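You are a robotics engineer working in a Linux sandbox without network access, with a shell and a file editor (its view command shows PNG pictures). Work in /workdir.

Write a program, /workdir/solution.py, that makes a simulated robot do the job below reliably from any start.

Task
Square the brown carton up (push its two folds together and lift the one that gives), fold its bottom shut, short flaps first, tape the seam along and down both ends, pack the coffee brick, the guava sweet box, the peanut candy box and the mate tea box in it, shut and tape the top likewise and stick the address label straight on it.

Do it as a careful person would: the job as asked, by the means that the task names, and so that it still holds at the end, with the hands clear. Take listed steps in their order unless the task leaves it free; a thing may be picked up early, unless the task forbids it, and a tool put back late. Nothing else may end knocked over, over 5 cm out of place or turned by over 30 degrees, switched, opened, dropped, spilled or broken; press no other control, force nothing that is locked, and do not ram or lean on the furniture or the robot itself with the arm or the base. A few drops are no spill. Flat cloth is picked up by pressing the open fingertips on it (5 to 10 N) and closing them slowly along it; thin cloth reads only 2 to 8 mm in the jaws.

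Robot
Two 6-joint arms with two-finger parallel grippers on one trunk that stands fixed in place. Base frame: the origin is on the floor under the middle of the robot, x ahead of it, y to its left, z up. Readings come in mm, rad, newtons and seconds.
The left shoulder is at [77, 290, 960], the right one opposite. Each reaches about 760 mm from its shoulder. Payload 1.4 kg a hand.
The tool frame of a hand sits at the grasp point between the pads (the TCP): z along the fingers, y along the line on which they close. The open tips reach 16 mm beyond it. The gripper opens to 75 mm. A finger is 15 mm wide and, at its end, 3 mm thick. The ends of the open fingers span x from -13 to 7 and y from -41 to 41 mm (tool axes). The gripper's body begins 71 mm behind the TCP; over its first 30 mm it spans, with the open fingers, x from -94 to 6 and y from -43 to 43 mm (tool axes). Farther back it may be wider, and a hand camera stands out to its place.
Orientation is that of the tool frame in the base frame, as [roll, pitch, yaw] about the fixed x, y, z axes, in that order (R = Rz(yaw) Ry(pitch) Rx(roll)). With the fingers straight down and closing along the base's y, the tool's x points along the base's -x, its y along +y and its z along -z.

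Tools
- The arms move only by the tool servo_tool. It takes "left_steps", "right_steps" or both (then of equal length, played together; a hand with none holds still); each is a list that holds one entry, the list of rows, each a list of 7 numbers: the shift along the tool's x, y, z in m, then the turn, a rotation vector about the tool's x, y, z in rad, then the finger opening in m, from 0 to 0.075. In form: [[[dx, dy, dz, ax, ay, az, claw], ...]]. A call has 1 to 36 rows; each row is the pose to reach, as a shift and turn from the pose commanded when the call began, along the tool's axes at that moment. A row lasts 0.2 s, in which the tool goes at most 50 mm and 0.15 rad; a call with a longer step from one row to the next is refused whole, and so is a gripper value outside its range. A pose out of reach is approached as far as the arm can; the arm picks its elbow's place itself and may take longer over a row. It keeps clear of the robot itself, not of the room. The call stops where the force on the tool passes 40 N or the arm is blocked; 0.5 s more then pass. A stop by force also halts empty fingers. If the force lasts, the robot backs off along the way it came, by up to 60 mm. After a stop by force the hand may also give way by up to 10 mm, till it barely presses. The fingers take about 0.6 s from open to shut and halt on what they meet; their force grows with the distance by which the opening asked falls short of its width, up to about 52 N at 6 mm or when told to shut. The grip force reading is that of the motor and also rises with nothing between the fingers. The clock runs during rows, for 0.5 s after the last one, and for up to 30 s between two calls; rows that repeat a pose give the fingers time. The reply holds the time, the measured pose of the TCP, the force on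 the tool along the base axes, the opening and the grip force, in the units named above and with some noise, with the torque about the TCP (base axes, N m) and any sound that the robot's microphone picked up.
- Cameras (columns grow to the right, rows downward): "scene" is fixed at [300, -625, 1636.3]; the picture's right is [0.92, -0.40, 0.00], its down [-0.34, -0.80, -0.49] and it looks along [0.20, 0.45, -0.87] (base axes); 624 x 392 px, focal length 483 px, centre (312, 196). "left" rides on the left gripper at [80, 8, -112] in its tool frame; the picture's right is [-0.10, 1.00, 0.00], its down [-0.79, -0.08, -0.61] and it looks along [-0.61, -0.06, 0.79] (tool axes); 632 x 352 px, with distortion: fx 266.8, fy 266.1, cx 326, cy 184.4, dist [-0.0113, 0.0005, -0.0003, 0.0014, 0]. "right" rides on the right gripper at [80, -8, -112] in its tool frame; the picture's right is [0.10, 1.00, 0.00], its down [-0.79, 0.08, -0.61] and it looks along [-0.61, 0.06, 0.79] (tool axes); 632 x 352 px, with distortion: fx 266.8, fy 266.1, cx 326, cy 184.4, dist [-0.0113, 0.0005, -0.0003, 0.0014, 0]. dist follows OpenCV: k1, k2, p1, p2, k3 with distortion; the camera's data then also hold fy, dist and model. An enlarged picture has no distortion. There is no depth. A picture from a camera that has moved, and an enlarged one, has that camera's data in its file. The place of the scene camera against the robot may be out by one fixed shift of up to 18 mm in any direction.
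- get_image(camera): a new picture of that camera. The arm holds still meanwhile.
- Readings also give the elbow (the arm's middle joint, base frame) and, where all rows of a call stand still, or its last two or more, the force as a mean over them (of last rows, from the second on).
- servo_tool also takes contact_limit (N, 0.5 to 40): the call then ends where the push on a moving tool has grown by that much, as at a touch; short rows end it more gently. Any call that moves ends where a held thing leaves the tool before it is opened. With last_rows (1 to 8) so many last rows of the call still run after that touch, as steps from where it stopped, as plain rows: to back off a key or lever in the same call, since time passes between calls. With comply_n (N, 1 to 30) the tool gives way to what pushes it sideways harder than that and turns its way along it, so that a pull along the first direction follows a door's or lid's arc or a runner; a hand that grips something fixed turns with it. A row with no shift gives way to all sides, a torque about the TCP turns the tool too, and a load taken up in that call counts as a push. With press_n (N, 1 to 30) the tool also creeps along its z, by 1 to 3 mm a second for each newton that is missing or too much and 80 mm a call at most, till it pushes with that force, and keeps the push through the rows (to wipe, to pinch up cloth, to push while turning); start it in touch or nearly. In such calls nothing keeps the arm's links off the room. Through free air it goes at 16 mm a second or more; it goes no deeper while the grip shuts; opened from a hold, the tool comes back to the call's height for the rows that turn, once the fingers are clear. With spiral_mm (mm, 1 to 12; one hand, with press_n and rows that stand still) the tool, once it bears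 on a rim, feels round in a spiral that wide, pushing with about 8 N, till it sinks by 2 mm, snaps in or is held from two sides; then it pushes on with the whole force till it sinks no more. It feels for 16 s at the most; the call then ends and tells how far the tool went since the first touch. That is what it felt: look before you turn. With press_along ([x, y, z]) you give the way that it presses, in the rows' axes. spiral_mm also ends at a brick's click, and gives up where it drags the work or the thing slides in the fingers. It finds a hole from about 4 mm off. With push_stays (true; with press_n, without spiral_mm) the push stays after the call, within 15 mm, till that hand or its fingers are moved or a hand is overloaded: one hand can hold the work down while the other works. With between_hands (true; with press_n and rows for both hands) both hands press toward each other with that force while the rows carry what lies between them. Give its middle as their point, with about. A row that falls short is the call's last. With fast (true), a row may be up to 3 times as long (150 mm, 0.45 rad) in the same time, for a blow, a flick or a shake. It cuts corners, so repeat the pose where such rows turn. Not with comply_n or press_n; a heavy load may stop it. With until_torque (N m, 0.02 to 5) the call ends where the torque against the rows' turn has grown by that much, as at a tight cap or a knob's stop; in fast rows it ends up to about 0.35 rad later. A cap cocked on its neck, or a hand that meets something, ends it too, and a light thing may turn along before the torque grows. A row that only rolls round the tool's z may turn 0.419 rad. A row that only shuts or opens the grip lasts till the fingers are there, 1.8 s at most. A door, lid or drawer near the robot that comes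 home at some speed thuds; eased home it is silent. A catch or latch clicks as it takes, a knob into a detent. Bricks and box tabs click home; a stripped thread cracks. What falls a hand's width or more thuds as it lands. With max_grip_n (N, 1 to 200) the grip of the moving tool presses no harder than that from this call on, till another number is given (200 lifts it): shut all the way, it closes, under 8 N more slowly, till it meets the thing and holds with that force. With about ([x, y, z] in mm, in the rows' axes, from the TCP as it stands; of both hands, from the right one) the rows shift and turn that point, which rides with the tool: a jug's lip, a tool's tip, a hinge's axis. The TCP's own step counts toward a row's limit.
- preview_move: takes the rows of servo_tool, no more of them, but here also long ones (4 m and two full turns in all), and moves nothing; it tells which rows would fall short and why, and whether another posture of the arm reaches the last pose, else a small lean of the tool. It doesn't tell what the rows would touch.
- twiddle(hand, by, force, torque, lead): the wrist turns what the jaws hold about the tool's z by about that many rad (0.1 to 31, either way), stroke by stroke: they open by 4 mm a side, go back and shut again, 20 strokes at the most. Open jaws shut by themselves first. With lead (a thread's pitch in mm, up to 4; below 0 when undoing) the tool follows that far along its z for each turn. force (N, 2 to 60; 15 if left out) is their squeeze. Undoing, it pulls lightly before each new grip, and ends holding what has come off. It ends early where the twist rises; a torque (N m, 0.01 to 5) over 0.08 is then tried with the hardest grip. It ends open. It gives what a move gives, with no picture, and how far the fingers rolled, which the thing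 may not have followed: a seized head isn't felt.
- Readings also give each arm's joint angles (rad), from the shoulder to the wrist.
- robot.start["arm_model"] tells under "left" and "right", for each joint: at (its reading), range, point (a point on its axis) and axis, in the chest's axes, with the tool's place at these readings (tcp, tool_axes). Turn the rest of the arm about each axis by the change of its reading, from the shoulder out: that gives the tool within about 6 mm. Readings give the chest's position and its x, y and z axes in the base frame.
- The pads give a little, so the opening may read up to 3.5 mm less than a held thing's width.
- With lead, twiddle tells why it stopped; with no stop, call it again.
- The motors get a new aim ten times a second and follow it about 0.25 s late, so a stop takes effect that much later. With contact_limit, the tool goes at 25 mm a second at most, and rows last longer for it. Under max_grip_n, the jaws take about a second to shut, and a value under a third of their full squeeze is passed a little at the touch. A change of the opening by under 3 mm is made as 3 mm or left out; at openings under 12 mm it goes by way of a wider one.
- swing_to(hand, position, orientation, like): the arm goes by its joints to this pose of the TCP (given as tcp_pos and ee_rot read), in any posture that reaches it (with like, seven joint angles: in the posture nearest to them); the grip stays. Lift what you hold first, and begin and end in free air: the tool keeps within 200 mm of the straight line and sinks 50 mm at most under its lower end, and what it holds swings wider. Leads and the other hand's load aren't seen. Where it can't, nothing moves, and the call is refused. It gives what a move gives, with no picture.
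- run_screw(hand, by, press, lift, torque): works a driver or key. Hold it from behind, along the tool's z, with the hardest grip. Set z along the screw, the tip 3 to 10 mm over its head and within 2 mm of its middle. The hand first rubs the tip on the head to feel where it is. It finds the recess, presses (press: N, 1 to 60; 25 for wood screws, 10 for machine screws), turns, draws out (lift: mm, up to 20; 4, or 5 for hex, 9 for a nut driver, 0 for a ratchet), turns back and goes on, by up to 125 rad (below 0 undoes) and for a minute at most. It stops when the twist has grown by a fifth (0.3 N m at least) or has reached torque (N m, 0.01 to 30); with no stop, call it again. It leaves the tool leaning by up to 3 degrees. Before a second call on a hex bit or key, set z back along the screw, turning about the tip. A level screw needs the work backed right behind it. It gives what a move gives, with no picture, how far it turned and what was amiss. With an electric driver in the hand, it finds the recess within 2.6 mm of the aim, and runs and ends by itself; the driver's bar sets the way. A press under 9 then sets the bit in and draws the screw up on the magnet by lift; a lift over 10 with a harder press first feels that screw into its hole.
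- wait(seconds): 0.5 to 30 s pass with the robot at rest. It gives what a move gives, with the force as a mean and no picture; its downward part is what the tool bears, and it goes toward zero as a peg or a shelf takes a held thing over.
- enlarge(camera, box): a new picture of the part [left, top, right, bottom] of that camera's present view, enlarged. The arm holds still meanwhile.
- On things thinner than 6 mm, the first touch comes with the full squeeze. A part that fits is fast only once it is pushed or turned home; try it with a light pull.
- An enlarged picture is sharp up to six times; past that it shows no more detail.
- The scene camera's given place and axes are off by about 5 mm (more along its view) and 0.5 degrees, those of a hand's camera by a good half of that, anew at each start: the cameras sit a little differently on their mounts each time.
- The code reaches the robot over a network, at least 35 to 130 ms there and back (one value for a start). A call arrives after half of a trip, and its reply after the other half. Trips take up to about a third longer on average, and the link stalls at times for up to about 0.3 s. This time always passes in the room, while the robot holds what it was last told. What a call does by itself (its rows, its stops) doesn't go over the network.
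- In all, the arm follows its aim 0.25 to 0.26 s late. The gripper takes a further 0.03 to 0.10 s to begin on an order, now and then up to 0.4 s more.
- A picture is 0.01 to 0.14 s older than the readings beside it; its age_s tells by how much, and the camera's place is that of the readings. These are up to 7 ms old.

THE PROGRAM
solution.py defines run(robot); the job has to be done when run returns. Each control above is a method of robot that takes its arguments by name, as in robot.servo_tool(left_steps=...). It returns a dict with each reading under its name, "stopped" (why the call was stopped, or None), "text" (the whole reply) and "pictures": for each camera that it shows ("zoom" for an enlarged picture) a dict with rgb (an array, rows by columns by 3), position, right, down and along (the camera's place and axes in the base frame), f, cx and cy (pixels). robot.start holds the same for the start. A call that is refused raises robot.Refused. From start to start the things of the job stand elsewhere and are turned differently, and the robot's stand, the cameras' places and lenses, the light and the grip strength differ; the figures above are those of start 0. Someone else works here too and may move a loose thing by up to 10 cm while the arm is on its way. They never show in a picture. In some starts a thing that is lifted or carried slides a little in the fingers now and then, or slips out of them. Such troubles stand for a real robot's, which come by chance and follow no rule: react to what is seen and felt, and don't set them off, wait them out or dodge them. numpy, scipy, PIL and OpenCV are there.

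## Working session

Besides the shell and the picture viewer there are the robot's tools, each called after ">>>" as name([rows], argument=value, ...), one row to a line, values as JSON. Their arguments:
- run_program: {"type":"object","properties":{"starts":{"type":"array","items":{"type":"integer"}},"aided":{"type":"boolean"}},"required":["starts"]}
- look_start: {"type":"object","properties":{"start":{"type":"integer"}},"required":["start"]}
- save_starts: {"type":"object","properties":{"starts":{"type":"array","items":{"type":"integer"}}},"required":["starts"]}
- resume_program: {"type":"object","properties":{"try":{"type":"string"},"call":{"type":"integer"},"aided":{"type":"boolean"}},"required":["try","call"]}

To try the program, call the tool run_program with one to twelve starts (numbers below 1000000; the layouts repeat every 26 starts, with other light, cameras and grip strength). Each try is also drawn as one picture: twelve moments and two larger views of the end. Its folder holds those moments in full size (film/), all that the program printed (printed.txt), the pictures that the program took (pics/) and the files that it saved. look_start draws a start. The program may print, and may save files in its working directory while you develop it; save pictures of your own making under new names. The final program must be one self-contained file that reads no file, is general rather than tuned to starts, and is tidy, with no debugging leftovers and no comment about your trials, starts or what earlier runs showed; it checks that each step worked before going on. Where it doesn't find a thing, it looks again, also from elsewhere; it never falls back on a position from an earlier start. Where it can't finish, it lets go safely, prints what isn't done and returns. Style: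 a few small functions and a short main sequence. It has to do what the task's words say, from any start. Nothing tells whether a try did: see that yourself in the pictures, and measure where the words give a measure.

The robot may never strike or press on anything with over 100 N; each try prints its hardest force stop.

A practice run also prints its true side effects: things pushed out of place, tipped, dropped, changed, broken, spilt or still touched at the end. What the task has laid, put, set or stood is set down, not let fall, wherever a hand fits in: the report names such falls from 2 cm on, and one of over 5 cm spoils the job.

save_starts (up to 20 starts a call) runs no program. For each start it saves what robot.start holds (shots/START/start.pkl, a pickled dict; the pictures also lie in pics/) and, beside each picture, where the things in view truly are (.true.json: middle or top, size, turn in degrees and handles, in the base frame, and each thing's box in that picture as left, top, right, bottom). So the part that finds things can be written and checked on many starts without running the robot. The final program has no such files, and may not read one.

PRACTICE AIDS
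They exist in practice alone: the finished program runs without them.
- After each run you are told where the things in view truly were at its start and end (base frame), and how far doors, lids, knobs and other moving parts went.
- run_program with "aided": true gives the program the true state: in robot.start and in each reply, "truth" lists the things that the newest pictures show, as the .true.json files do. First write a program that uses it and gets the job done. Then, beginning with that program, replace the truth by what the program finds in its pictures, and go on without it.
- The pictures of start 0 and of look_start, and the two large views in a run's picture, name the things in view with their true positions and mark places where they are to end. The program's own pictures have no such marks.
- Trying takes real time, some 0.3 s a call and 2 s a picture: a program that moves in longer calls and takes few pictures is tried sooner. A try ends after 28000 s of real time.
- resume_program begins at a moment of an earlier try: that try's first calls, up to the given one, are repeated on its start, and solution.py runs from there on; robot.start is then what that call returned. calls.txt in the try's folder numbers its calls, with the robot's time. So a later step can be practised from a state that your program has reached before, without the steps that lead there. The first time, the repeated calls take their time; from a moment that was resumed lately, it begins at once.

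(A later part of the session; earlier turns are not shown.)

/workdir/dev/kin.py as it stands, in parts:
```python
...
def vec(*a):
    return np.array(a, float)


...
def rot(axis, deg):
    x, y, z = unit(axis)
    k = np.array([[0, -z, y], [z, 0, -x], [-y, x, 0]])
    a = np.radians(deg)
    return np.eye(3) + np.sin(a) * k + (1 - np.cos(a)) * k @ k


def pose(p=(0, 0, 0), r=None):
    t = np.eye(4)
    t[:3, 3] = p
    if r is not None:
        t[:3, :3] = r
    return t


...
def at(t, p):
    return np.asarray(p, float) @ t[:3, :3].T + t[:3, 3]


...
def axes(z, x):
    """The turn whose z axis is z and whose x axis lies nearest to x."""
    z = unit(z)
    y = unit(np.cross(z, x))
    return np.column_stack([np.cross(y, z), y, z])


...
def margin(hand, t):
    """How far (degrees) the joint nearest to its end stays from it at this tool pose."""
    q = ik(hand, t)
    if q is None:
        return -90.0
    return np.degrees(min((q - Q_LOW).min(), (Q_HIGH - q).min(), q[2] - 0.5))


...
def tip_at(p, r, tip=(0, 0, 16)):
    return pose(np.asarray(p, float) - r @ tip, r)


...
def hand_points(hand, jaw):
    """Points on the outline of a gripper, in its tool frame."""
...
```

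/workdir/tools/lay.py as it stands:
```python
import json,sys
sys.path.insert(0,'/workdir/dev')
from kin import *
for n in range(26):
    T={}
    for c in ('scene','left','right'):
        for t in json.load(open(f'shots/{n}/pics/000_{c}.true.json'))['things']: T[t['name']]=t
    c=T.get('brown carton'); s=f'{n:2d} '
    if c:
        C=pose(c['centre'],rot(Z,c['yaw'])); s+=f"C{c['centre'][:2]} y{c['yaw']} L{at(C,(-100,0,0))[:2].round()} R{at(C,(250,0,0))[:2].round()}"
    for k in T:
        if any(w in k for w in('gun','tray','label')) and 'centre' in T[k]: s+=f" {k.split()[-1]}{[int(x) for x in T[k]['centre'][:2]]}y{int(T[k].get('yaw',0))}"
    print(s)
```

```bash
cd /workdir && cat dev/h.py dev/plan.py dev/flap.py dev/tape.py dev/turn.py dev/exp_square.py
```

```text
"""Development harness: log, checkpoints, truth, pictures."""
import os, pickle, sys, time, traceback, json
from PIL import Image
from rig import *
from plan import dense, tube, hinge, panels, hands_gap, hand_boxes
np.set_printoptions(precision=1, suppress=True, linewidth=170)
CK='/workdir/ck'; DRY=[]
def log(*a):
    with open('log.txt','a') as f: print(*a,file=f)
def I(v): return '('+','.join('%d'%round(x) for x in np.ravel(v))+')'
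class Dev(Rig):
    def __init__(self, robot, ck=None):
        if 'left_tcp_pos' not in robot.start:
            d=pickle.load(open(f'{CK}/{ck}.pkl','rb')); robot.start.update({k:v for k,v in d['now'].items() if k not in('pictures','truth')})
        super().__init__(robot)
        self.n=0; self.truth={}; self.mem={}; self.k=0; self.trace=[]
        if ck:
            d=pickle.load(open(f'{CK}/{ck}.pkl','rb')); d.pop('dir'); d.pop('trace',0); self.__dict__.update(d); self.k=0
        self.take(robot.start)
    def take(self, r):
        for t in r.get('truth',[]) or []: self.truth[t['name'].replace('brown carton ','')]=dict(t,n=self.n)
    def call(self, name, **args):
        if name=='servo_tool':
            for h in SIDE:
                if h+'_steps' in args:
                    m=[margin(h,self.cmd[h]@pose(np.array(r[:3])*1000,from_rotvec(r[3:6]))) for r in args[h+'_steps'][0]]
                    if min(m)<0.5: log('!! reach',h,np.round(m))
                    self.near(h,[(self.cmd[h]@pose(np.array(r[:3])*1000,from_rotvec(r[3:6])),r[6]*1000) for r in args[h+'_steps'][0]])
            n=max(len(args.get(h+'_steps',[[]])[0]) for h in SIDE)
            W={h:[(self.cmd[h]@pose(np.array(r[:3])*1000,from_rotvec(r[3:6])),r[6]*1000) for r in args[h+'_steps'][0]] if h+'_steps' in args else [(self.cmd[h],self.jaw[h])]*n for h in SIDE}
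            if DRY:
                d=min(hands_gap(*a,*b) for a,b in zip(W['left'],W['right']))
                if d<12: log('!! hands',self.n+1,round(d))
        if name=='swing_to':
            h=args['hand']; q0=ik(h,self.cmd[h]); q1=ik(h,pose(args['position'],Rotation.from_euler('xyz',args['orientation']).as_matrix()))
            if q0 is not None: self.near(h,[(fk(h,q0+s*(q1-q0)),self.jaw[h]) for s in np.linspace(0,1,15)])
            if q0 is not None and DRY:
                d=min(hands_gap(*[v for k in SIDE for v in (fk(h,q0+s*(q1-q0)) if k==h else self.cmd[k],self.jaw[k])]) for s in np.linspace(0,1,9))
                if d<12: log('!! hands swing',self.n+1,round(d))
        self.n+=1
        self.trace.append(dict(n=self.n,cmd=dict(self.cmd),now={k:v for k,v in self.now.items() if k not in('pictures','truth','arm_model','text')}))
        r=super().call(name,**args); self.take(r)
        if r['stopped']:
            log('  #',self.n,'STOP',r['stopped'][:110])
            if 'passed its limit' in r['stopped'] and not self.mem.get('tough'): self.st('hard stop'); self.pic('stop'); raise SystemError('hard stop')
        for line in r['text'].split('\n'):
            if line.startswith('heard'): self.mem['heard']=self.mem.get('heard','')+line[6:]
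            if self.mem.get('quiet') and line.startswith('heard'): continue
            if name in('servo_tool','swing_to','wait') and not re.match(r"(stops so far|time_s|left_|right_|chest|(left|right) joints allow|stopped)",line): log('  #',self.n,line[:200])
        return r
    def near(self,h,rows):
        P=np.vstack([at(T,hand_points(h,w)) for T,w in rows]); B={}
        for k,t in self.truth.items():
            if 'size' in t and 'centre' in t and k not in ('brown carton','red tape gun') and k not in self.mem.get('skip',()): B[k]=(pose(t['centre'],rot(Z,t['yaw'])),np.array(t['size'])/2)
        if 'address label' in B and 'label feeder' not in B and B['address label'][0][2,3]<816: B['feeder']=(B['address label'][0]@pose((0,33,-38)),vec(60,59,37))
        t=self.truth.get('red tape gun')
        if t and 'red tape gun' not in self.mem.get('skip',()): B['roll']=(pose(t['centre'],rot(Z,t['yaw']))@pose((45,0,0)),vec(54,56,29))
        s=[f'{k} {box_gap(*b,P):.0f}' for k,b in B.items() if box_gap(*b,P)<(6 if DRY else -4)]
        Q=np.vstack([at(T,hand_points(h,w)[16:]) for T,w in rows])
        if Q[:,2].min()<TABLE+4: s.append(f'table {Q[:,2].min()-TABLE:.0f}')
        if self.mem.get('panels'):
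            D=np.vstack([at(T,dense(h,w)) for T,w in rows]); s+=[f'{k} {box_gap(*b,D):.0f}' for k,b in self.mem['panels'].items() if box_gap(*b,D)<(6 if DRY else -4)]
        L=self.mem.get('load',{}).get(h)
        if L is not None:
            D=np.vstack([at(T,L) for T,w in rows]); o='left' if h=='right' else 'right'
            BB=dict(self.mem.get('panels',{}),**B,**{f'{o}{i}':b for i,b in enumerate(hand_boxes(o,self.cmd[o],self.jaw[o]))})
            s+=[f'load-{k} {box_gap(*b,D):.0f}' for k,b in BB.items() if box_gap(*b,D)<(6 if DRY else -4)]
            if D[:,2].min()<TABLE-3: s.append(f'load-table {D[:,2].min()-TABLE:.0f}')
        if s: log('!! near',self.n+1,h,*s)
    def save(self, name):
        os.makedirs(CK,exist_ok=True)
        d={k:v for k,v in self.__dict__.items() if k not in('robot','trace')}; d['dir']=os.getcwd()
        pickle.dump(d,open(f'{CK}/{name}.pkl','wb')); log(f'CHECKPOINT {name}: try {os.path.basename(os.getcwd())} call {self.n}')
    def st(self, tag='', hands=SIDE):
        s=f'[{self.n} t={self.now["time_s"]:.0f}] {tag}'
        for h in hands:
            r=self.read(h);c=self.cmd[h]
            s+=f' |{h[0]} {I(r[:3,3])} e{I(r[:3,3]-c[:3,3])} a{I(np.degrees(rotvec(r[:3,:3]@c[:3,:3].T)))} F{I(self.force(h))} w{self.width(h):.0f}'
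        log(s)
    def pic(self, tag, cam='scene', box=None, about=None, half=250):
        if about is not None:
            p=self.mem.get('scene') or self.robot.start['pictures']['scene']
            q=np.array([p['right'],p['down'],p['along']])@(np.array(about)-p['position'])
            u=q[:2]/q[2]*p['f']+[p['cx'],p['cy']]; r=half/q[2]*p['f']
            box=[int(max(0,u[0]-r*1.3)),int(max(0,u[1]-r)),int(min(624,u[0]+r*1.3)),int(min(392,u[1]+r))]
        r=self.call('enlarge',camera=cam,box=box) if box else self.call('get_image',camera=cam)
        p=list(r['pictures'].values())[0]
        self.k+=1; Image.fromarray(p['rgb']).save(f'v{self.k:02d}_{tag}.png'); pickle.dump(dict(p,cam=cam,now={k:v for k,v in self.now.items() if k not in('pictures','truth','arm_model')},cmd=dict(self.cmd),truth=r.get('truth'),known=dict(self.truth)),open(f'v{self.k:02d}_{tag}.pkl','wb'))
        return p
    def angles(self, tag='', look=False):
        if look: self.call('get_image',camera='scene')
        d={k.replace(' flap','').replace(' bottom','B').replace(' top','T').replace(' wall','W').replace('left','l').replace('right','r').replace('front','f').replace('back','b'):int(t['now']) for k,t in sorted(self.truth.items()) if 'now' in t and t['n']>=self.n-1}
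        c=self.truth.get('brown carton')
        log('   ',tag,' '.join(f'{k}{v}' for k,v in d.items()), f"C{I(c['centre'])} y{c['yaw']} t{c['tilt']}" if c and c['n']>=self.n-1 else '')
def runner(robot, f, ck=None):
    g=Dev(robot,ck)
    if not ck: g.mem['scene']={k:v for k,v in robot.start['pictures']['scene'].items() if k!='rgb'}
    t=time.time()
    try: f(g)
    except Exception: log(traceback.format_exc())
    pickle.dump(g.trace,open('trace.pkl','wb'))
    log('real %.0f s'%(time.time()-t))
def cframe(g):
    g.call('get_image',camera='scene'); c=g.truth['brown carton']; return pose((*c['centre'][:2],TABLE),rot(Z,c['yaw']))
def tipz(g,h): return at(g.read(h),(0,0,16))[2]
def settle(g,h,T,n=2,speed=30):
    """go so that the reading equals T"""
    g.go(h,T,speed=speed)
    for i in range(n):
        e=T[:3,3]-g.read(h)[:3,3]
        if np.abs(e).max()<0.5: break
        g.shift(h,e,speed=speed)
from kin import *
def dense(hand, jaw):
    """Denser outline of a gripper (without the last 14 mm of the fingers)."""
    out = []
    zs, backs, thicks = (-58, -40, -20, 0, 16), (-80, -52, -35, -16, -5), (21, 16, 11, 6, 3.5)
    for z in np.arange(-58, 3, 10):
        b, t = np.interp(z, zs, backs), np.interp(z, zs, thicks)
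        for s in (-1, 1):
            out += [(x, s * (jaw / 2 + np.interp(x, (b, 6), (4, t))), z) for x in np.linspace(b, 6, 2 + int(-b / 14))]
    out += [(x, y, z) for x in np.linspace(-94, 6, 9) for y in np.linspace(-43, 43, 8) for z in (-68, -84, -101) if z == -68 or x in (-94, 6) or abs(y) == 43]
    out += [(-44 + 36 * np.cos(a), 36 * np.sin(a), z) for a in np.arange(12) * PI / 6 for z in range(-200, -110, 14)]
    out += [(x, 8 * SIDE[hand] + y, z) for x in range(12, 93, 10) for y in (-14, 14) for z in (-102, -115, -128)]
    return np.array(out, float)
def slab(p, a, b, n, la, lb, t=3.5):
    """box from point p: +-la/2 along a, lb along b, t along n"""
    return pose(p + b * lb / 2 + n * t / 2, np.column_stack([a, b, np.cross(a, b)])), vec(la / 2, lb / 2, t / 2)
def flap_box(W, ang, width):
    p, n = W; a = np.radians(ang)
    return slab(p, np.cross(n, Z), Z * np.cos(a) + n * np.sin(a), Z * np.sin(a) - n * np.cos(a), width, 76)
def carton(W, **ang):
    out = []
    for k in ('front', 'back', 'left', 'right'):
        w = 200 if k in ('front', 'back') else 146
        out += [flap_box(W[k], ang.get(k, 0), w), slab(W[k][0], np.cross(W[k][1], Z), -Z, -W[k][1], w, W[k][0][2] - TABLE)]
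    return out
def gap(P, T, boxes):
    Q = at(T, P); return min(box_gap(*b, Q) for b in boxes)
TURNS = [(h, t, r) for t in range(10, 81, 10) for h in range(-180, 180, 15) for r in range(-180, 180, 30)]
def pick(hand, steps, jaw=0, n=1, tip=(0, 0, 16), turns=TURNS, cap=12, other=None):
    """steps: (tip point, boxes). Best fixed turn."""
    P = dense(hand, jaw); out = []
    for w in turns:
        R = aim(*w); m = 99
        for p, _ in steps:
            m = min(m, margin(hand, tip_at(p, R, tip)))
            if m < 2: break
        if m >= 2:
            c = min(gap(P, tip_at(p, R, tip), B) for p, B in steps)
            o = 99
            if other and c > -2:
                o = min(hands_gap(*((tip_at(p, R, tip), jaw, *other) if hand == 'left' else (*other, tip_at(p, R, tip), jaw))) for p, _ in steps)
            out.append((float(round(min(m / 2, c, o / 2, cap) + m / 100, 1)), w, round(m), round(c), round(o)))
    out.sort(reverse=True)
    return out[:n]
def tube(x,y,yaw,a,up=0):
    """frame of the squared carton: x left->right, y toward its top, z front->back; a = 0 lying, 90 bottom up, -90 upright"""
    r=np.radians(a); return pose((x,y,TABLE+up+126.5*abs(np.sin(r))+78.5*np.cos(r)),rot(Z,yaw)@rot(X,-a))
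def hinge(K,side,end):
    """middle of a flap's hinge, inward direction, outward along the axis"""
    n=dict(l=X,r=-X,f=Z,b=-Z)[side]; e=-Y if end=='B' else Y
    return at(K,-n*(100 if side in 'lr' else 75)+e*(47 if side in 'lr' else 50.5)),K[:3,:3]@n,K[:3,:3]@e
def panels(K,**ang):
    out={}
    for s in 'lrfb':
        w=150 if s in 'lr' else 200
        for end in 'BT':
            p,n,e=hinge(K,s,end); a=np.radians(ang.get(s+end,0))
            out[s+end]=slab(p,np.cross(n,e),e*np.cos(a)+n*np.sin(a),e*np.sin(a)-n*np.cos(a),w-3,76)
        out[s+'W']=slab(p,np.cross(n,e),-e,-n,w,94 if s in 'lr' else 101)
    return out
def hand_boxes(hand,T,jaw):
    q=ik(hand,T); out=[(T@pose((-44,0,-86)),vec(50,43,17)),(T@pose((-44,0,-150)),vec(36,36,55)),(T@pose((49,8*SIDE[hand],-115)),vec(45,14,14)),
         (T@pose((-5,0,-2)),vec(11,jaw/2+7,18)),(T@pose((-30,0,-44)),vec(36,jaw/2+17,25))]
    if q is not None:
        F=links(hand,q); out+=[(F[3]@pose((0,0,-20)),vec(38,42,55)),(F[2]@pose((122,0,55)),vec(125,34,34)),(F[1]@pose((0,0,132)),vec(55,55,165))]
    return out
def arm_points(hand,T,jaw):
    P=[at(T,dense(hand,jaw))]; q=ik(hand,T)
    if q is not None:
        F=links(hand,q); c=np.array([(a,b) for a in (-1,0,1) for b in (-1,0,1) if a or b])
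        P+=[at(F[3],[(38*a,42*b,z) for a,b in c for z in (-74,-40,0,35)]),at(F[2],[(x,34*a,55+34*b) for a,b in c for x in range(0,250,35)]),at(F[1],[(55*a,55*b,z) for a,b in c for z in range(0,300,40)])]
    return np.vstack(P)
def hands_gap(Tl,jl,Tr,jr):
    return min(min(box_gap(*b,arm_points('right',Tr,jr)) for b in hand_boxes('left',Tl,jl)),min(box_gap(*b,arm_points('left',Tl,jl)) for b in hand_boxes('right',Tr,jr)))
def flap_frame(K,side,end,a):
    """origin mid hinge, z along the flap from its hinge, y its inner normal"""
    p,n,e=hinge(K,side,end); r=np.radians(a); z=e*np.cos(r)+n*np.sin(r); y=n*np.cos(r)-e*np.sin(r)
    return pose(p,np.column_stack([np.cross(y,z),y,z]))
def pinch(s,dl,sg,r=62):
    z=vec(np.sin(np.radians(dl)),0,-np.cos(np.radians(dl))); y=Y*sg
    return pose((s,-1.75,r),np.column_stack([np.cross(y,z),y,z]))
def short_stroke(K,side,end,sg,dl,s,lean,dl2,r=44,turn=50,top=140,jaw=44):
    """(flap angle, pose, jaw) of a pinch-fold-push stroke"""
    def T(a,h,d,w):
        R=(flap_frame(K,side,end,h)@pinch(0,d,sg))[:3,:3]; return tip_at(at(flap_frame(K,side,end,a),(s,-3.5,r)),R,vec(0,-sg*w/2,16))
    out=[(a,T(a,a,dl,3.5),0) for a in np.arange(0,turn+1,10)]
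    out+=[(turn,T(turn,turn,dl,jaw),jaw)]
    for a in np.arange(turn+10,top+1,10):
        k=min(1,(a-turn)/50); out.append((a,T(a,turn+k*(lean-turn),dl+k*(dl2-dl),jaw),jaw))
    return out
def on_flap(K,side,end,a,r=50,s=0,off=7): return at(flap_frame(K,side,end,a),(s,-off,r))
def near_panels(K,end,skip=(),**ang): return [b for k,b in panels(K,**ang).items() if k[1] in (end,'W') and k not in skip]
from h import *
def walls(g):
    """hinge middle (top of standing carton) and inward direction for each wall"""
    c=g.truth['brown carton']; u=rot(Z,c['yaw'])@X; w=np.cross(Z,u); a=np.radians(g.truth['right wall']['now']); s=u*np.cos(a)+w*np.sin(a)
    f=vec(*c['centre'])+Z*50.5+w*1.75; n=np.cross(s,Z)
    return dict(front=(f,w),back=(f+150*s,-w),left=(f-100*u+75*s-Z*3.5,n),right=(f+100*u+75*s-Z*3.5,-n),mid=(f+75*s,u))
def arc(W,a,r,out=3.5):
    p,n=W; a=np.radians(a); return p+r*(Z*np.cos(a)+n*np.sin(a))+out*(Z*np.sin(a)-n*np.cos(a))
def heading(n): return np.degrees(np.arctan2(n[1],n[0]))
from plan import *
def standing(g):
    g.call('get_image',camera='scene'); c=g.truth['brown carton']; R=rot(Z,c['yaw']); a=np.radians(g.truth['right wall']['now'])
    p=vec(*c['centre'])+R@vec(75*np.cos(a),76.75,0)
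    K=tube(p[0],p[1],c['yaw'],90); g.mem['K']=K; g.mem['ang']={k[0]+k.split()[1][0].upper():t['now'] for k,t in g.truth.items() if 'flap' in k}; flaps(g); return K
def flaps(g,skip=(),**a):
    g.mem['ang'].update(a); g.mem['panels']={k:b for k,b in panels(g.mem['K'],**g.mem['ang']).items() if k not in skip}
def stroke(g,hand,rows,**k):
    g.play({hand:[(T,j) for a,T,j in rows]},**k)
def up(h,T,d): p=at(T,(0,0,16))+Z*d; return tip_at(p,leant(h,p,T[:3,:3],room=8))
def take(g,h,T,jaw=30):
    g.swing(h,up(h,T,48)); g.go(h,up(h,T,48),jaw=jaw); g.go(h,T,speed=60); g.grip(h,0); g.angles('took',look=True)
def drop(g,h): g.grip(h,20); g.go(h,up(h,g.cmd[h],48))
def P(K,side,a,w,r=50,s=0,off=7,end='B'): return tip_at(on_flap(K,side,end,a,r,s,off),aim(*w))
import h as _h
def need(g,**lim):
    if _h.DRY: return
    for k,(lo,hi) in lim.items():
        v=[t['now'] for n,t in g.truth.items() if 'now' in t and n[0]+n.split()[1][0].upper()==k][0]
        if not lo<=v<=hi: g.pic('fail',about=g.mem['K'][:3,3]+Z*50,half=170); raise SystemError(f'{k}={v}')
def dry_set(g,K,**a):
    if _h.DRY: g.mem['K']=K; flaps(g,**a); return K
    return standing(g)
from flap import *
ROLLER=vec(141,-50,0)
def ring(c,r,n,z): return [(c[0]+r*np.cos(a),c[1]+r*np.sin(a),h) for a in np.arange(n)*2*PI/n for h in z]
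GUN=np.array(ring((33,8),55,24,(-27,0,25))+[(x,y,z) for x in np.linspace(-153,-24,9) for y in (-28,-6) for z in (-15,15)]+[(128,-24,z) for z in (-25,0,25)],float)
NOSE=np.array(ring((141,-50),12.5,12,(-25,0,25)),float)
def gun_truth(g):
    t=g.truth['red tape gun']; return pose(t['centre'],rot(Z,t['yaw']))
def gun_pose(p,heading,gam):
    d=rot(Z,heading)@X; k=np.cross(Z,d)
    return pose(p,rot(k,-gam)@axes(k,-Z))@pose(-ROLLER)
def carry(g,G,F=(0,0,0),h='right'):
    H=g.mem['hold']; T=G@inv(H); q=ik(h,T)
    tau=jacobian(h,q,at(G,(30,0,0)))[:3].T@(Z*5)+jacobian(h,q,at(G,ROLLER))[:3].T@vec(*F)
    return fk(h,q+tau/1000/STIFFNESS)
def roller(g,h='right'): return at(g.read(h)@g.mem['hold'],ROLLER)
def hold_gun(g,G):
    g.mem['hold']=H=inv(g.read('right'))@G; g.mem['skip']=['red tape gun']; g.mem['load']={'right':at(H,GUN)}
def free_gun(g): g.mem['load']={}
def side(K,s,a,out=0):
    k=1 if s=='b' else -1; return flap_frame(K,s,'B',a)@pinch(k*(86+out),-k*75,-k,r=56+out*.25)
def look_from(hand,cam,target,up=Z):
    """tool pose that puts the hand camera at cam, looking at target (picture's down ~ up)"""
    s=SIDE[hand]; al=unit(vec(-0.61,-0.06*s,0.79)); dn=vec(-0.79,-0.08*s,-0.61)
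    R=axes(vec(*target)-cam,up)@axes(al,dn).T
    return pose(vec(*cam)-R@vec(80,8*s,-112),R)
def look_best(hand,target,cams):
    best=None
    for c in cams:
        d=unit(vec(*target)-c)
        for a in range(0,360,30):
            T=look_from(hand,vec(*c),target,rot(d,a)@Z); m=margin(hand,T)-0.02*min(a,360-a)
            low=at(T,hand_points(hand,75))[:,2].min()
            if low>830 and (best is None or m>best[0]): best=(m,T)
    return best[1]
def gun_true(g):
    from scipy.optimize import least_squares
    M=g.read('right')@g.mem['hold']; t=g.truth['red tape gun']
    if t['n']<g.n or 'handles' not in t: return M
    c=vec(*t['centre']); hv=vec(*t['handles'][0])-c
    def f(w):
        R=from_rotvec(w)@M[:3,:3]; x=R[:,0]; e=np.radians((heading(x)-t['yaw']+180)%360-180)*np.hypot(*x[:2])
        return [*(R@vec(-94,-17,0)-hv),e*200,(np.degrees(np.arccos(R[2,2]))-t['tilt'])*1.5,*(w*10)]
    return pose(c,from_rotvec(least_squares(f,np.zeros(3)).x)@M[:3,:3])
def seam(g):
    """true frame of the seam: origin mid top, x draw direction"""
    c=g.truth['brown carton']; R=rot(Z,c['yaw']); p=vec(*c['centre'])+R@vec(0,76.75,0)
    return pose((p[0],p[1],p[2]+53),rot(Z,c['yaw']+180))
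class Stroke:
    def __init__(s,g): s.g=g; s.S=g.mem['S']; s.off=g.mem.get('off',np.zeros(3)); s.d=s.S[:3,0]; g.mem['quiet']=1
    skew=0
    def T(s,x,z,gam,F=(0,0,0)): return pose(s.off)@carry(s.g,gun_pose(at(s.S,(x,0,z)),heading(s.d)+s.skew,gam),F)
    def tell(s,tag):
        g=s.g; g.call('get_image',camera='scene'); G=gun_true(g); C=seam(g); x=inv(C)[:3,:3]@G[:3,0]; c=g.truth['brown carton']; S=s.S
        log(tag,'model',I(at(inv(S),roller(g))),'true',I(at(inv(C)@G,ROLLER)),'gam %.0f'%np.degrees(np.arctan2(x[0],-x[2])),'axis',I(np.degrees((inv(C)[:3,:3]@G[:3,2])[[0,2]])),'F',I(inv(S)[:3,:3]@g.force('right')),'C',I(at(inv(S),C[:3,3])),c['yaw'],g.mem.pop('heard',''))
    def air(s,x,z,gam):
        g=s.g; g.go('right',s.T(x,z,gam),speed=60,spin=30)
        s.off=g.mem['off']=s.off+at(s.S,(x,0,z))-roller(g); g.go('right',s.T(x,z,gam),speed=30); s.tell('air')
from h import *
def palm(hand, way):
    """Tool pose in the frame of the carton's middle (x along it, z up) for a hand that presses on an end wall."""
    start, tilt, sign = way
    n, s = X * SIDE[hand], rot(X, -start) @ -Y
    return tip_at(-n * 103.5, axes(n * np.cos(np.radians(tilt)) - s * np.sin(np.radians(tilt)), sign * s))
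def clear(g, h, Ts, jaw):
    P = np.vstack([at(T, hand_points(h, jaw)) for T in Ts])
    return min(box_gap(pose(t['centre'], rot(Z, t['yaw'])), np.array(t['size']) / 2, P) for k, t in g.truth.items() if 'size' in t and 'centre' in t and k != 'brown carton')
def turn(g, K, goal, yaw, jaw=60, F=10):
    mid = pose((*goal[:2], 905), rot(Z, yaw))
    path = [(K, 0), (pose((*K[:2, 3], 895), K[:3, :3]), 0)] + [(mid, a) for a in range(0, 91, 15)] + [(pose(goal, mid[:3, :3]), 90)]
    def place(h, w, T, a, gap=0): return T @ pose(-X * SIDE[h] * gap, rot(X, -a if h == 'left' else 0)) @ palm(h, w)
    jaws = dict(left=jaw, right=0); way = {}
    for h in SIDE:
        ways = [(p, b, s) for p in (range(10, 50, 5) if h == 'left' else range(30, 100, 10)) for b in ((25, 30, 35) if h == 'left' else (40,)) for s in (1, -1)]
        m = [min(min(margin(h, place(h, w, *p)) for p in path), clear(g, h, [place(h, w, K, 0, d) for d in (0, 25)], jaws[h])) for w in ways]
        way[h] = ways[int(np.argmax(m))]; log('>>', h, way[h], round(max(m)))
    def both(ps, f=0, gap=0, up=0): return {h: [loaded(h, pose(Z * up) @ place(h, way[h], T, a, gap), T[:3, 0] * SIDE[h] * f) for T, a in ps] for h in SIDE}
    for h in SIDE: g.swing(h, both(path[:1], 0, 45, 90)[h][0])
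    g.move(**both(path[:1], 0, 25), jaw=jaws); g.move(**both(path[:1], F), speed=25); g.st('squeeze'); g.angles(look=True)
    g.move(**both(path[1:2], F), speed=80); g.st('lift'); g.angles(look=True)
    g.move(**both(path[2:-1], F), speed=80, spin=30); g.st('turned'); g.angles(look=True)
    g.move(**both(path[-1:], F, 0, -3), speed=40); g.st('down'); g.angles(look=True)
    g.move(**both(path[-1:], 0, 30), speed=40); g.angles('free', look=True)
import sys; sys.path.insert(0,'/workdir/dev')
from h import *
def main(g):
    C=g.mem['C']; ex=C[:3,0]; g.mem['skip']=['label feeder']; yaw=-94
    Rr=aim(yaw+180,37,90); J=9; Rl=aim(yaw,30,-90); low=vec(0,-np.sign(Rr[2,1])*J/2,16); up=vec(0,np.sign(Rr[2,1])*(J/2+3.5),16)
    g.move(left=tip_at(at(C,(-112,0,15)),Rl),right=tip_at(at(C,(272,0,25)),Rr,low),jaw=dict(right=J))
    g.move(left=tip_at(at(C,(-112,0,-1)),Rl),right=tip_at(at(C,(266,0,-1)),Rr,low),speed=30)
    g.move(left=tip_at(at(C,(-92,0,-1)),Rl),right=tip_at(at(C,(250,0,-1)),Rr,low),speed=30); g.st()
    R0=g.read('right'); Lr=g.read('left')
    g.move(left=loaded('left',Lr,ex*10-Z*4),right=loaded('right',pose(Z*3)@R0,-ex*10,up),speed=30); g.st()
    p0=at(g.read('right'),up); p0[2]=TABLE+9; B=p0-ex*150-Z*5; log(at(inv(C),p0))
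    def force(a): return min(24,200/a+4)
    def way(a): return ex*np.cos(np.radians(a))+Z*np.sin(np.radians(a))
    def R(a): return aim(yaw+180,np.interp(a,(15,60),(37,25)),90)
    for a in (6,10,15,25,40,55,70,80,90):
        d=unit(ex*200+150*way(a))
        g.move(left=loaded('left',Lr,ex*force(a)-Z*4),right=loaded('right',tip_at(B+150*way(a),R(a),up),-d*force(a)-Z*np.interp(a,(40,70),(0,3)),up),speed=50)
        if a>20: g.st(a); g.angles(look=True)
    g.pic('r','right',box=[226,80,426,220]); g.save('sq2')
    g.go('left',[pose(-ex*12+Z*60)@Lr,pose(-ex*40+Z*110)@Lr]); g.go('left',tip_at((380,150,920),DOWN)); g.angles(look=True)
    for top in (100,110,120,130):
        g.go('right',loaded('right',tip_at(B+150*way(top),R(90),up),-way(top)*7-ex*2,up),speed=50); g.st(top,['right']); g.angles(look=True)
    g.pic('l','left'); g.pic('r','right',box=[226,80,426,220])
    g.go('right',[loaded('right',tip_at(B+150*way(a),R(90),up),-way(a)*4,up) for a in range(top,85,-10)],speed=50); g.angles(look=True)
    g.shift('right',Z*30+ex*20,speed=50); g.angles('free',look=True); g.call('wait',seconds=10); g.angles('free',look=True)
    g.pic('s',about=at(C,(0,0,70))); g.save('sq3')
def run(robot): runner(robot,main,'sq0')
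```

```bash
cd /workdir && cat tools/s_flip.py tools/dry.py tools/last.sh; cat solution.py; ls runs | tail -5
```

```text
import sys; sys.path.insert(0,'/workdir/dev')
from tape import *
def rotor(c,hd,z,roll,tilt=90,half=78.5): return tip_at(vec(*c,z)-rot(Z,hd)@X*half,aim(hd,tilt,roll))
if __name__=='__main__':
  for hd in (30,45,60):
    for c in ((450,-210),(480,-210),(510,-210),(480,-170),(510,-170)):
        s=f'{hd} {c} '
        for z,rolls in ((853,(-90,90)),(925,(-90,-45,0,45,90)),(806,(-90,90))):
            s+=' |'+''.join(f'{margin("right",rotor(c,hd,z,r)):4.0f}' for r in rolls)
        P=[vec(*c,z)+rot(Z,hd)@X*78.5 for z in (853,925,806)]
        best=max((min(margin('left',tip_at(p,aim(h_,t,r))) for p in P),h_,t,r) for h_ in (hd-180+45,) for t in (60,75,90) for r in (0,-90,90))
        print(s,' left',np.round(best))
"""Dry run of solution.py on a robot that does just what it is told."""
import sys,os,pickle,json,importlib.util,numpy as np
sys.path.insert(0,'/workdir/dev')
from kin import *
class Refused(Exception): pass
class Mock:
    Refused=Refused
    def __init__(s,n,ck=None):
        s.start=pickle.load(open(f'/workdir/shots/{n%26}/start.pkl','rb'))
        T={}
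        for c in ('scene','left','right'):
            for t in json.load(open(f'/workdir/shots/{n%26}/pics/000_{c}.true.json'))['things']: T[t['name']]=t
        s.start['truth']=list(T.values()); s.t=0
        s.cmd={h:pose(s.start[h+'_tcp_pos'],Rotation.from_euler('xyz',s.start[h+'_ee_rot']).as_matrix()) for h in SIDE}
        s.w={h:75 for h in SIDE}
        if ck:
            d=pickle.load(open(f'/workdir/ck/{ck}.pkl','rb')); s.cmd=dict(d['cmd']); s.w=dict(d['jaw']); s.start.pop('truth'); s.start=dict(s.reply(),pictures=s.start['pictures'])
    def reply(s):
        r=dict(stopped=None,text='',time_s=s.t,pictures={})
        for h in SIDE:
            q=ik(h,s.cmd[h]); q=np.zeros(6) if q is None else q
            r.update({h+'_tcp_pos':s.cmd[h][:3,3],h+'_ee_rot':Rotation.from_matrix(s.cmd[h][:3,:3]).as_euler('xyz'),h+'_wrist_force':[0,0,0],h+'_moment':[0,0,0],h+'_grip_width':s.w[h],h+'_grip_force':0,h+'_joint angles':np.insert(q,2,0)})
        return r
    def servo_tool(s,**a):
        for h in SIDE:
            if h+'_steps' in a:
                rows=np.array(a[h+'_steps'][0]); assert len(rows)<=36
                P=[np.eye(4)]+[pose(r[:3]*1000,from_rotvec(r[3:6])) for r in rows]
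                for p,q in zip(P,P[1:]):
                    d=inv(p)@q; assert np.linalg.norm(d[:3,3])<=50 and np.linalg.norm(rotvec(d[:3,:3]))<=.15,'step'
                assert 0<=rows[:,6].min() and rows[:,6].max()<=.075
                s.cmd[h]=s.cmd[h]@P[-1]; s.w[h]=rows[-1][6]*1000
        s.t+=len(rows)*.2+.6
        return s.reply()
    def swing_to(s,hand,position,orientation,like=None):
        s.cmd[hand]=pose(position,Rotation.from_euler('xyz',orientation).as_matrix()); s.t+=2
        if margin(hand,s.cmd[hand])<0.5: print('!! swing margin',hand,position)
        return s.reply()
    def wait(s,seconds): s.t+=seconds; return s.reply()
    def get_image(s,camera): return dict(stopped=None,text='',pictures={camera:s.start['pictures'][camera]})
    def enlarge(s,camera,box): return dict(stopped=None,text='',pictures={'zoom':s.start['pictures'][camera]})
if __name__=='__main__':
    os.makedirs('/tmp/dry',exist_ok=True); os.chdir('/tmp/dry'); open('log.txt','w').close()
    import h; h.Dev.save=lambda s,n:None; h.DRY.append(1)
    sp=importlib.util.spec_from_file_location('sol','/workdir/solution.py'); m=importlib.util.module_from_spec(sp); sp.loader.exec_module(m)
    r=Mock(int(sys.argv[1]),sys.argv[2] if len(sys.argv)>2 else None); m.run(r)
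    L=open('log.txt').read().split('\n'); tb=[i for i,l in enumerate(L) if 'Traceback' in l]
    print('\n'.join([l[:200] for l in L if l.startswith(('!!','>>'))]+(L[tb[0]:] if tb else []))); print('dry ok, sim time %.0f'%r.t)
#!/bin/bash
# show log of last run and make a montage of its v*.png ; usage: last.sh cols scale [n-th last]
cd /workdir; python3 -c "from PIL import Image; Image.new(\"RGB\",(8,8)).save(\"view/m.png\")"; d=$(ls -d runs/* | sort -V | tail -${3:-1} | head -1); echo $d; cat $d/log.txt 2>/dev/null | cut -c1-330
f=$(ls $d/v*.png 2>/dev/null); [ -n "$f" ] && python3 tools/mont.py view/m.png ${1:-3} ${2:-1.0} $f
exit 0
import sys; sys.path.insert(0,'/workdir/dev')
from tape import *
def main(g):
    s=Stroke(g); T=s.T; S=s.S; d=s.d; k=np.cross(Z,d); top=S[:3,3]
    B=tip_at(top+d*10-k*56+Z*2,aim(-90,65,-90))
    g.go('left',pose(Z*25+d*20)@g.read('left'),speed=80); g.go('left',pose(Z*25)@B,jaw=0); g.go('left',loaded('left',B,-Z*15),speed=40); g.st('side',['left']); s.tell('side'); g.angles()
    g.go('right',[T(x,12.5,gam,-Z*7) for x,gam in ((0,-12),(35,-20),(65,-30),(90,-40))],speed=40,spin=25); s.tell('top')
    g.go('right',T(90,30,-45),speed=50); g.save('t8'); s.skew=7; g.go('right',T(125,35,-57),speed=60); s.air(120,0,-57)
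    for F in (2,4,6): g.go('right',T(105,-3,-57,-d*F),speed=30); s.tell(f'F{F}')
    for z in (-15,-27,-39,-51): g.go('right',T(105,z,-57,-d*6),speed=30); s.tell(z)
    s.skew=0
    g.go('right',T(135,-55,-55),speed=40); g.go('right',T(140,45,-45),speed=60); s.tell('away')
    g.go('left',pose(Z*40+Y*40)@B); g.go('right',[T(80,70,-20),T(-100,60,0)]); g.go('left',pose(Z*60+Y*200)@B,jaw=75)
    G2=g.mem['G2']; V=inv(g.mem['hold']); g.swing('right',carry(g,pose(Z*160)@G2)); g.go('right',carry(g,pose(Z*20)@G2)); g.go('right',G2@V,speed=30); g.grip('right',60); free_gun(g); g.go('right',pose(Z*70)@G2@V)
    g.pic('s',about=top,half=170)
    g.swing('left',look_best('left',top+d*80-Z*30,[top+d*300+Z*60]) ); g.pic('l','left'); g.save('t7')
import h
def run(robot): runner(robot,main,'t6')
061_start17
062_start17
063_start17
064_start17
065_start17
```

View /workdir/start0/pics/000_scene.png

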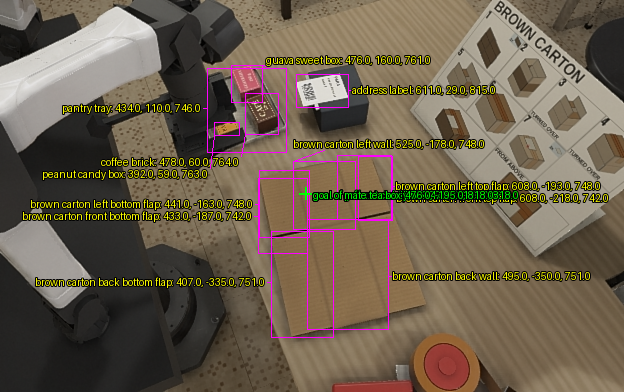

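```bash
cd /workdir && cat > tools/s_flip2.py <<'E'
import sys; sys.path.insert(0,'/workdir/dev')
from tape import *
E=13
def frames(c0,y0,c1,y1,sg,span=180):
    out=[]
    for s,t,z in ((0,0,853),(0,0,897),(.2,.2,897),(.4,.4,890),(.6,.6,880),(.8,.8,865),(1,1,850),(1,1,806 if span==180 else 818)):
        c=vec(*c0)+s*(vec(*c1)-c0); out.append((pose((*c,z),rot(Z,y0+s*(y1-y0))),sg*span*t))
    return out
def rotor(F,a,phi,beta):
    R=rot(X,phi-a)@rot(Y,beta)@axes(X,-Z)
    return F@tip_at(-X*103.5,R)
def pivot(F,phi,beta,roll):
    R=rot(X,phi)@rot(Y,-beta)@axes(-X,-Z)@rot(Z,roll)
    return F@tip_at(X*103.5,R)
if __name__=='__main__':
  for c1,y1 in (((450,-210),-45),((430,-210),-70),((430,-210),-90),((430,-250),-90),((430,-210),-115)):
    best=[]
    for sg in (1,-1):
        fr=frames((450,-210),-45,c1,y1,sg)
        for beta in (-30,-15,0,15,30):
            for phi in range(-180,180,10):
                m=[margin('left',rotor(F,a,phi,beta)) for F,a in fr]
                low=at(rotor(*fr[-1],phi,beta),hand_points('left',60))[:,2].min()
                best.append((round(min(m)),sg,beta,phi,round(low),I(m)))
    best.sort(reverse=True); print(c1,y1,'L',best[:3])
    best=[]
    for beta in (30,45,60):
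        for phi in range(-90,91,15):
            for roll in (-90,0,90):
                m=[margin('right',pivot(F,phi,beta,roll)) for F,a in fr]; best.append((round(min(m)),beta,phi,roll,I(m)))
    best.sort(reverse=True); print('   R',best[:3])
E
python3 tools/s_flip2.py; python3 tools/lay.py | head -40
```

```text
(450, -210) -45 L [(2, -1, 30, -90, 755, '(2,8,45,60,64,40,12,9)'), (0, 1, 30, 100, 761, '(0,4,36,57,60,47,12,6)'), (-2, -1, 30, -80, 739, '(12,19,53,61,57,36,0,-2)')]
   R [(16, 60, 60, -90, '(22,16,16,17,18,20,22,25)'), (11, 60, 45, -90, '(18,11,11,12,14,16,19,23)'), (10, 60, 75, -90, '(13,10,10,11,12,13,13,13)')]
(430, -210) -70 L [(12, 1, 30, 90, 755, '(12,17,46,59,62,36,17,14)'), (4, 1, 15, 90, 755, '(4,9,27,36,36,26,7,4)'), (0, 1, 30, 100, 761, '(0,4,42,59,61,41,20,20)')]
   R [(10, 60, 60, 90, '(18,10,24,24,24,26,27,27)'), (6, 60, 75, 90, '(12,6,11,11,12,14,17,17)'), (1, 60, 45, 90, '(10,1,13,24,35,37,37,37)')]
(430, -210) -90 L [(7, 1, 15, 80, 743, '(9,16,30,38,43,24,7,7)'), (4, 1, 15, 90, 755, '(4,9,25,36,44,26,11,11)'), (-1, 1, 0, 70, 733, '(-1,6,7,8,9,11,8,8)')]
   R [(10, 60, 60, 90, '(18,10,24,25,28,33,28,27)'), (6, 60, 75, 90, '(12,6,11,14,19,26,18,7)'), (1, 60, 45, 90, '(10,1,20,36,38,41,43,40)')]
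(430, -250) -90 L [(9, 1, 15, 80, 743, '(9,16,31,40,44,27,10,10)'), (4, 1, 15, 90, 755, '(4,9,26,38,45,29,15,15)'), (-1, 1, 0, 70, 733, '(-1,6,8,9,12,15,8,8)')]
   R [(10, 60, 60, 90, '(18,10,24,25,27,30,34,32)'), (6, 60, 75, 90, '(12,6,11,13,16,21,23,18)'), (1, 60, 45, 90, '(10,1,19,34,37,39,42,42)')]
(430, -210) -115 L [(2, -1, 30, -90, 755, '(2,8,42,49,56,43,7,3)'), (1, -1, 15, -80, 743, '(1,8,33,46,42,25,5,3)'), (-4, -1, 15, -90, 755, '(-4,2,29,47,43,34,15,11)')]
   R [(4, 60, 60, 90, '(18,10,24,29,36,19,6,4)'), (1, 60, 45, 90, '(10,1,30,38,44,33,19,15)'), (-32, 60, 15, 0, '(-32,-32,-19,-5,11,29,39,34)')]
 0 C[520.0, -203.0] y-100.0 L[ 537. -105.] R[ 477. -449.] label[611, 29]y-99 tray[434, 110]y91
 1 C[426.0, -95.0] y-87.0 L[421.   5.] R[ 439. -345.] label[570, 156]y-80 tray[415, 160]y-90
 2 C[431.0, -190.0] y-90.0 L[431. -90.] R[ 431. -440.] label[576, 83]y-113 tray[412, 108]y-96
 3 C[510.0, -150.0] y-90.0 L[510. -50.] R[ 510. -400.] label[622, 100]y-90 tray[451, 147]y-81 feeder[655, 100]y-90
 4 C[481.0, -140.0] y-95.0 L[490. -40.] R[ 459. -389.] label[576, 141]y-85 tray[433, 138]y-90
 5  label[522, 0]y-90
 6 C[410.0, -250.0] y-90.0 L[ 410. -150.] R[ 410. -500.] label[522, 0]y-90 tray[355, 58]y97
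 7  label[527, 51]y-86 tray[369, 60]y-177
 8 C[368.0, -245.0] y-102.0 L[ 389. -147.] R[ 316. -490.] label[526, -43]y-83 gun[451, -576]y-6
 9 C[460.0, -200.0] y-90.0 L[ 460. -100.] R[ 460. -450.] label[572, 50]y-90 tray[420, 37]y87
10 C[394.0, -170.0] y-98.0 L[408. -71.] R[ 359. -418.] label[526, 20]y-90
11 C[398.0, -199.0] y-88.0 L[395. -99.] R[ 407. -449.] label[522, 50]y-90
12 C[474.0, -240.0] y-76.0 L[ 450. -143.] R[ 534. -483.] label[608, 33]y-85 tray[457, 58]y-90
13 C[453.0, -134.0] y-65.0 L[411. -43.] R[ 559. -361.] label[571, 94]y-80 tray[398, 109]y-97
14 C[510.0, -250.0] y-90.0 L[ 510. -150.] R[ 510. -500.] label[622, 0]y-90 tray[465, 10]y-90
15 C[434.0, -167.0] y-65.0 L[392. -76.] R[ 540. -394.] label[560, 72]y-83 tray[406, 109]y-97 feeder[593, 75]y-83
16 C[454.0, -233.0] y-110.0 L[ 488. -139.] R[ 368. -468.] label[562, 61]y-84
17 C[487.0, -77.0] y-91.0 L[489.  23.] R[ 483. -327.] label[576, 105]y-91 tray[418, 162]y-87 feeder[609, 105]y-91
18 C[411.0, -346.0] y20.0 L[ 317. -380.] R[ 646. -260.] label[572, 0]y-90
19 C[415.0, -149.0] y-76.0 L[391. -52.] R[ 475. -392.] label[574, 87]y-86 tray[407, 100]y89
20 C[459.0, -157.0] y-88.0 L[456. -57.] R[ 468. -407.] label[574, 86]y-79 tray[397, 64]y10
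21 C[464.0, -249.0] y-74.0 L[ 436. -153.] R[ 533. -489.] label[574, 8]y-73 tray[413, 107]y-92
22 C[535.0, -241.0] y-89.0 L[ 533. -141.] R[ 539. -491.] label[615, -17]y-93 tray[454, 0]y10
23 C[523.0, -213.0] y-80.0 L[ 506. -115.] R[ 566. -459.] label[625, 72]y-100 tray[451, 21]y-87
24 C[494.0, -153.0] y-81.0 L[478. -54.] R[ 533. -400.] label[624, 117]y-93 tray[479, 114]y-89
25 C[443.0, -193.0] y-105.0 L[469. -96.] R[ 378. -434.] label[568, 34]y-109 tray[411, 61]y-85
```

```bash
cd /workdir && cat > tools/s_flip3.py <<'E'
import sys; sys.path.insert(0,'/workdir/dev')
from tape import *
def zaxis(a,e=8):
    r=np.radians(a); return TABLE+78.5*abs(np.cos(r))+max((126.5-e)*np.sin(r),-(53+e)*np.sin(r))
def frames(c0,y0,c1,y1,a0,sg):
    out=[]
    for t in (0,0.01,.2,.4,.6,.8,.99,1):
        c=vec(*c0)+t*(vec(*c1)-c0); a=a0+sg*90*t; out.append((pose((*c,zaxis(a)+(20 if 0<t<1 else 0)),rot(Z,y0+t*(y1-y0))),a-a0))
    return out
def rotor(F,a,phi,beta,roll=0):
    return F@tip_at(-X*103.5,rot(X,phi-a)@rot(Y,beta)@axes(X,-Z)@rot(Z,roll))
def pivot(F,phi,beta,roll):
    return F@tip_at(X*103.5,rot(X,phi)@rot(Y,-beta)@axes(-X,-Z)@rot(Z,roll))
if __name__=='__main__':
  for c0,y0,c1,y1,a0 in (((450,-210),-45,(430,-210),-80,90),((430,-210),-80,(430,-210),-90,180),((430,-210),-80,(430,-210),-115,180)):
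    best=[]
    fr=frames(c0,y0,c1,y1,a0,1)
    for beta in (0,15,30,40):
      for phi in range(-180,180,10):
        m=[margin('left',rotor(F,a,phi,beta)) for F,a in fr]
        low=min(at(rotor(F,a,phi,beta),hand_points('left',60))[:,2].min() for F,a in fr)
        best.append((round(min(m)),beta,phi,round(low),I(m)))
    best.sort(reverse=True); print(c1,y1,'L',*best[:6],sep='\n  ')
    best=[]
    for beta in (30,45,60):
        for phi in range(-90,91,15):
            for roll in (-90,0,90):
                m=[margin('right',pivot(F,phi,beta,roll)) for F,a in fr]; best.append((round(min(m)),beta,phi,roll,I(m)))
    best.sort(reverse=True); print('   R',*best[:5],sep='\n  ')
E
python3 tools/s_flip3.py
```

```text
(430, -210)
  -80
  L
  (35, 30, 60, 790, '(37,38,56,59,61,54,36,35)')
  (33, 30, 70, 792, '(33,34,50,57,59,61,42,41)')
  (31, 40, 50, 793, '(37,38,59,72,70,49,32,31)')
  (30, 40, 60, 798, '(30,31,50,70,73,57,39,38)')
  (29, 30, 50, 789, '(43,44,61,60,64,47,30,29)')
  (29, 15, 40, 764, '(29,33,38,41,42,42,29,29)')
   R
  (14, 60, 60, 90, '(17,14,24,24,26,29,32,32)')
  (11, 60, 75, 90, '(12,11,11,12,15,19,24,25)')
  (6, 60, 45, 90, '(9,6,17,29,37,38,40,40)')
  (-22, 60, 45, -90, '(17,15,15,6,-3,-13,-22,-22)')
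  (-23, 60, 30, -90, '(9,5,7,0,-7,-15,-23,-23)')
(430, -210)
  -90
  L
  (23, 30, 50, 771, '(27,32,52,58,45,33,23,23)')
  (18, 30, 60, 772, '(18,22,42,59,51,39,28,28)')
  (17, 40, 60, 780, '(28,33,55,66,58,45,18,17)')
  (17, 15, 40, 747, '(17,21,34,43,34,25,18,18)')
  (16, 40, 70, 785, '(16,20,44,60,65,51,35,35)')
  (15, 30, 40, 771, '(37,42,58,52,39,28,17,15)')
   R
  (48, 60, 30, 90, '(48,48,49,49,49,50,51,51)')
  (39, 60, 45, 90, '(40,41,41,42,43,44,41,39)')
  (34, 45, 30, 90, '(36,34,34,36,36,36,36,36)')
  (32, 60, 15, 90, '(37,33,32,33,36,41,47,51)')
  (28, 45, 45, 90, '(28,28,28,28,29,29,30,30)')
(430, -210)
  -115
  L
  (-3, 0, 40, 725, '(-3,0,9,18,15,7,0,0)')
  (-4, 0, 30, 736, '(-2,1,10,19,15,7,0,-4)')
  (-5, 0, 50, 716, '(-5,-1,7,16,15,7,0,0)')
  (-6, 0, 60, 710, '(-6,-3,6,15,16,7,0,0)')
  (-7, 0, 70, 707, '(-7,-4,4,13,16,7,0,0)')
  (-8, 0, 80, 707, '(-8,-5,3,11,16,8,0,0)')
   R
  (33, 60, 15, 90, '(37,33,38,43,51,55,46,44)')
  (31, 45, 30, 90, '(36,34,36,36,38,40,32,31)')
  (29, 60, 30, 90, '(48,48,50,52,47,39,31,29)')
  (18, 45, 45, 90, '(28,28,29,31,34,29,20,18)')
  (17, 45, 15, 90, '(20,17,25,34,41,42,43,43)')
```

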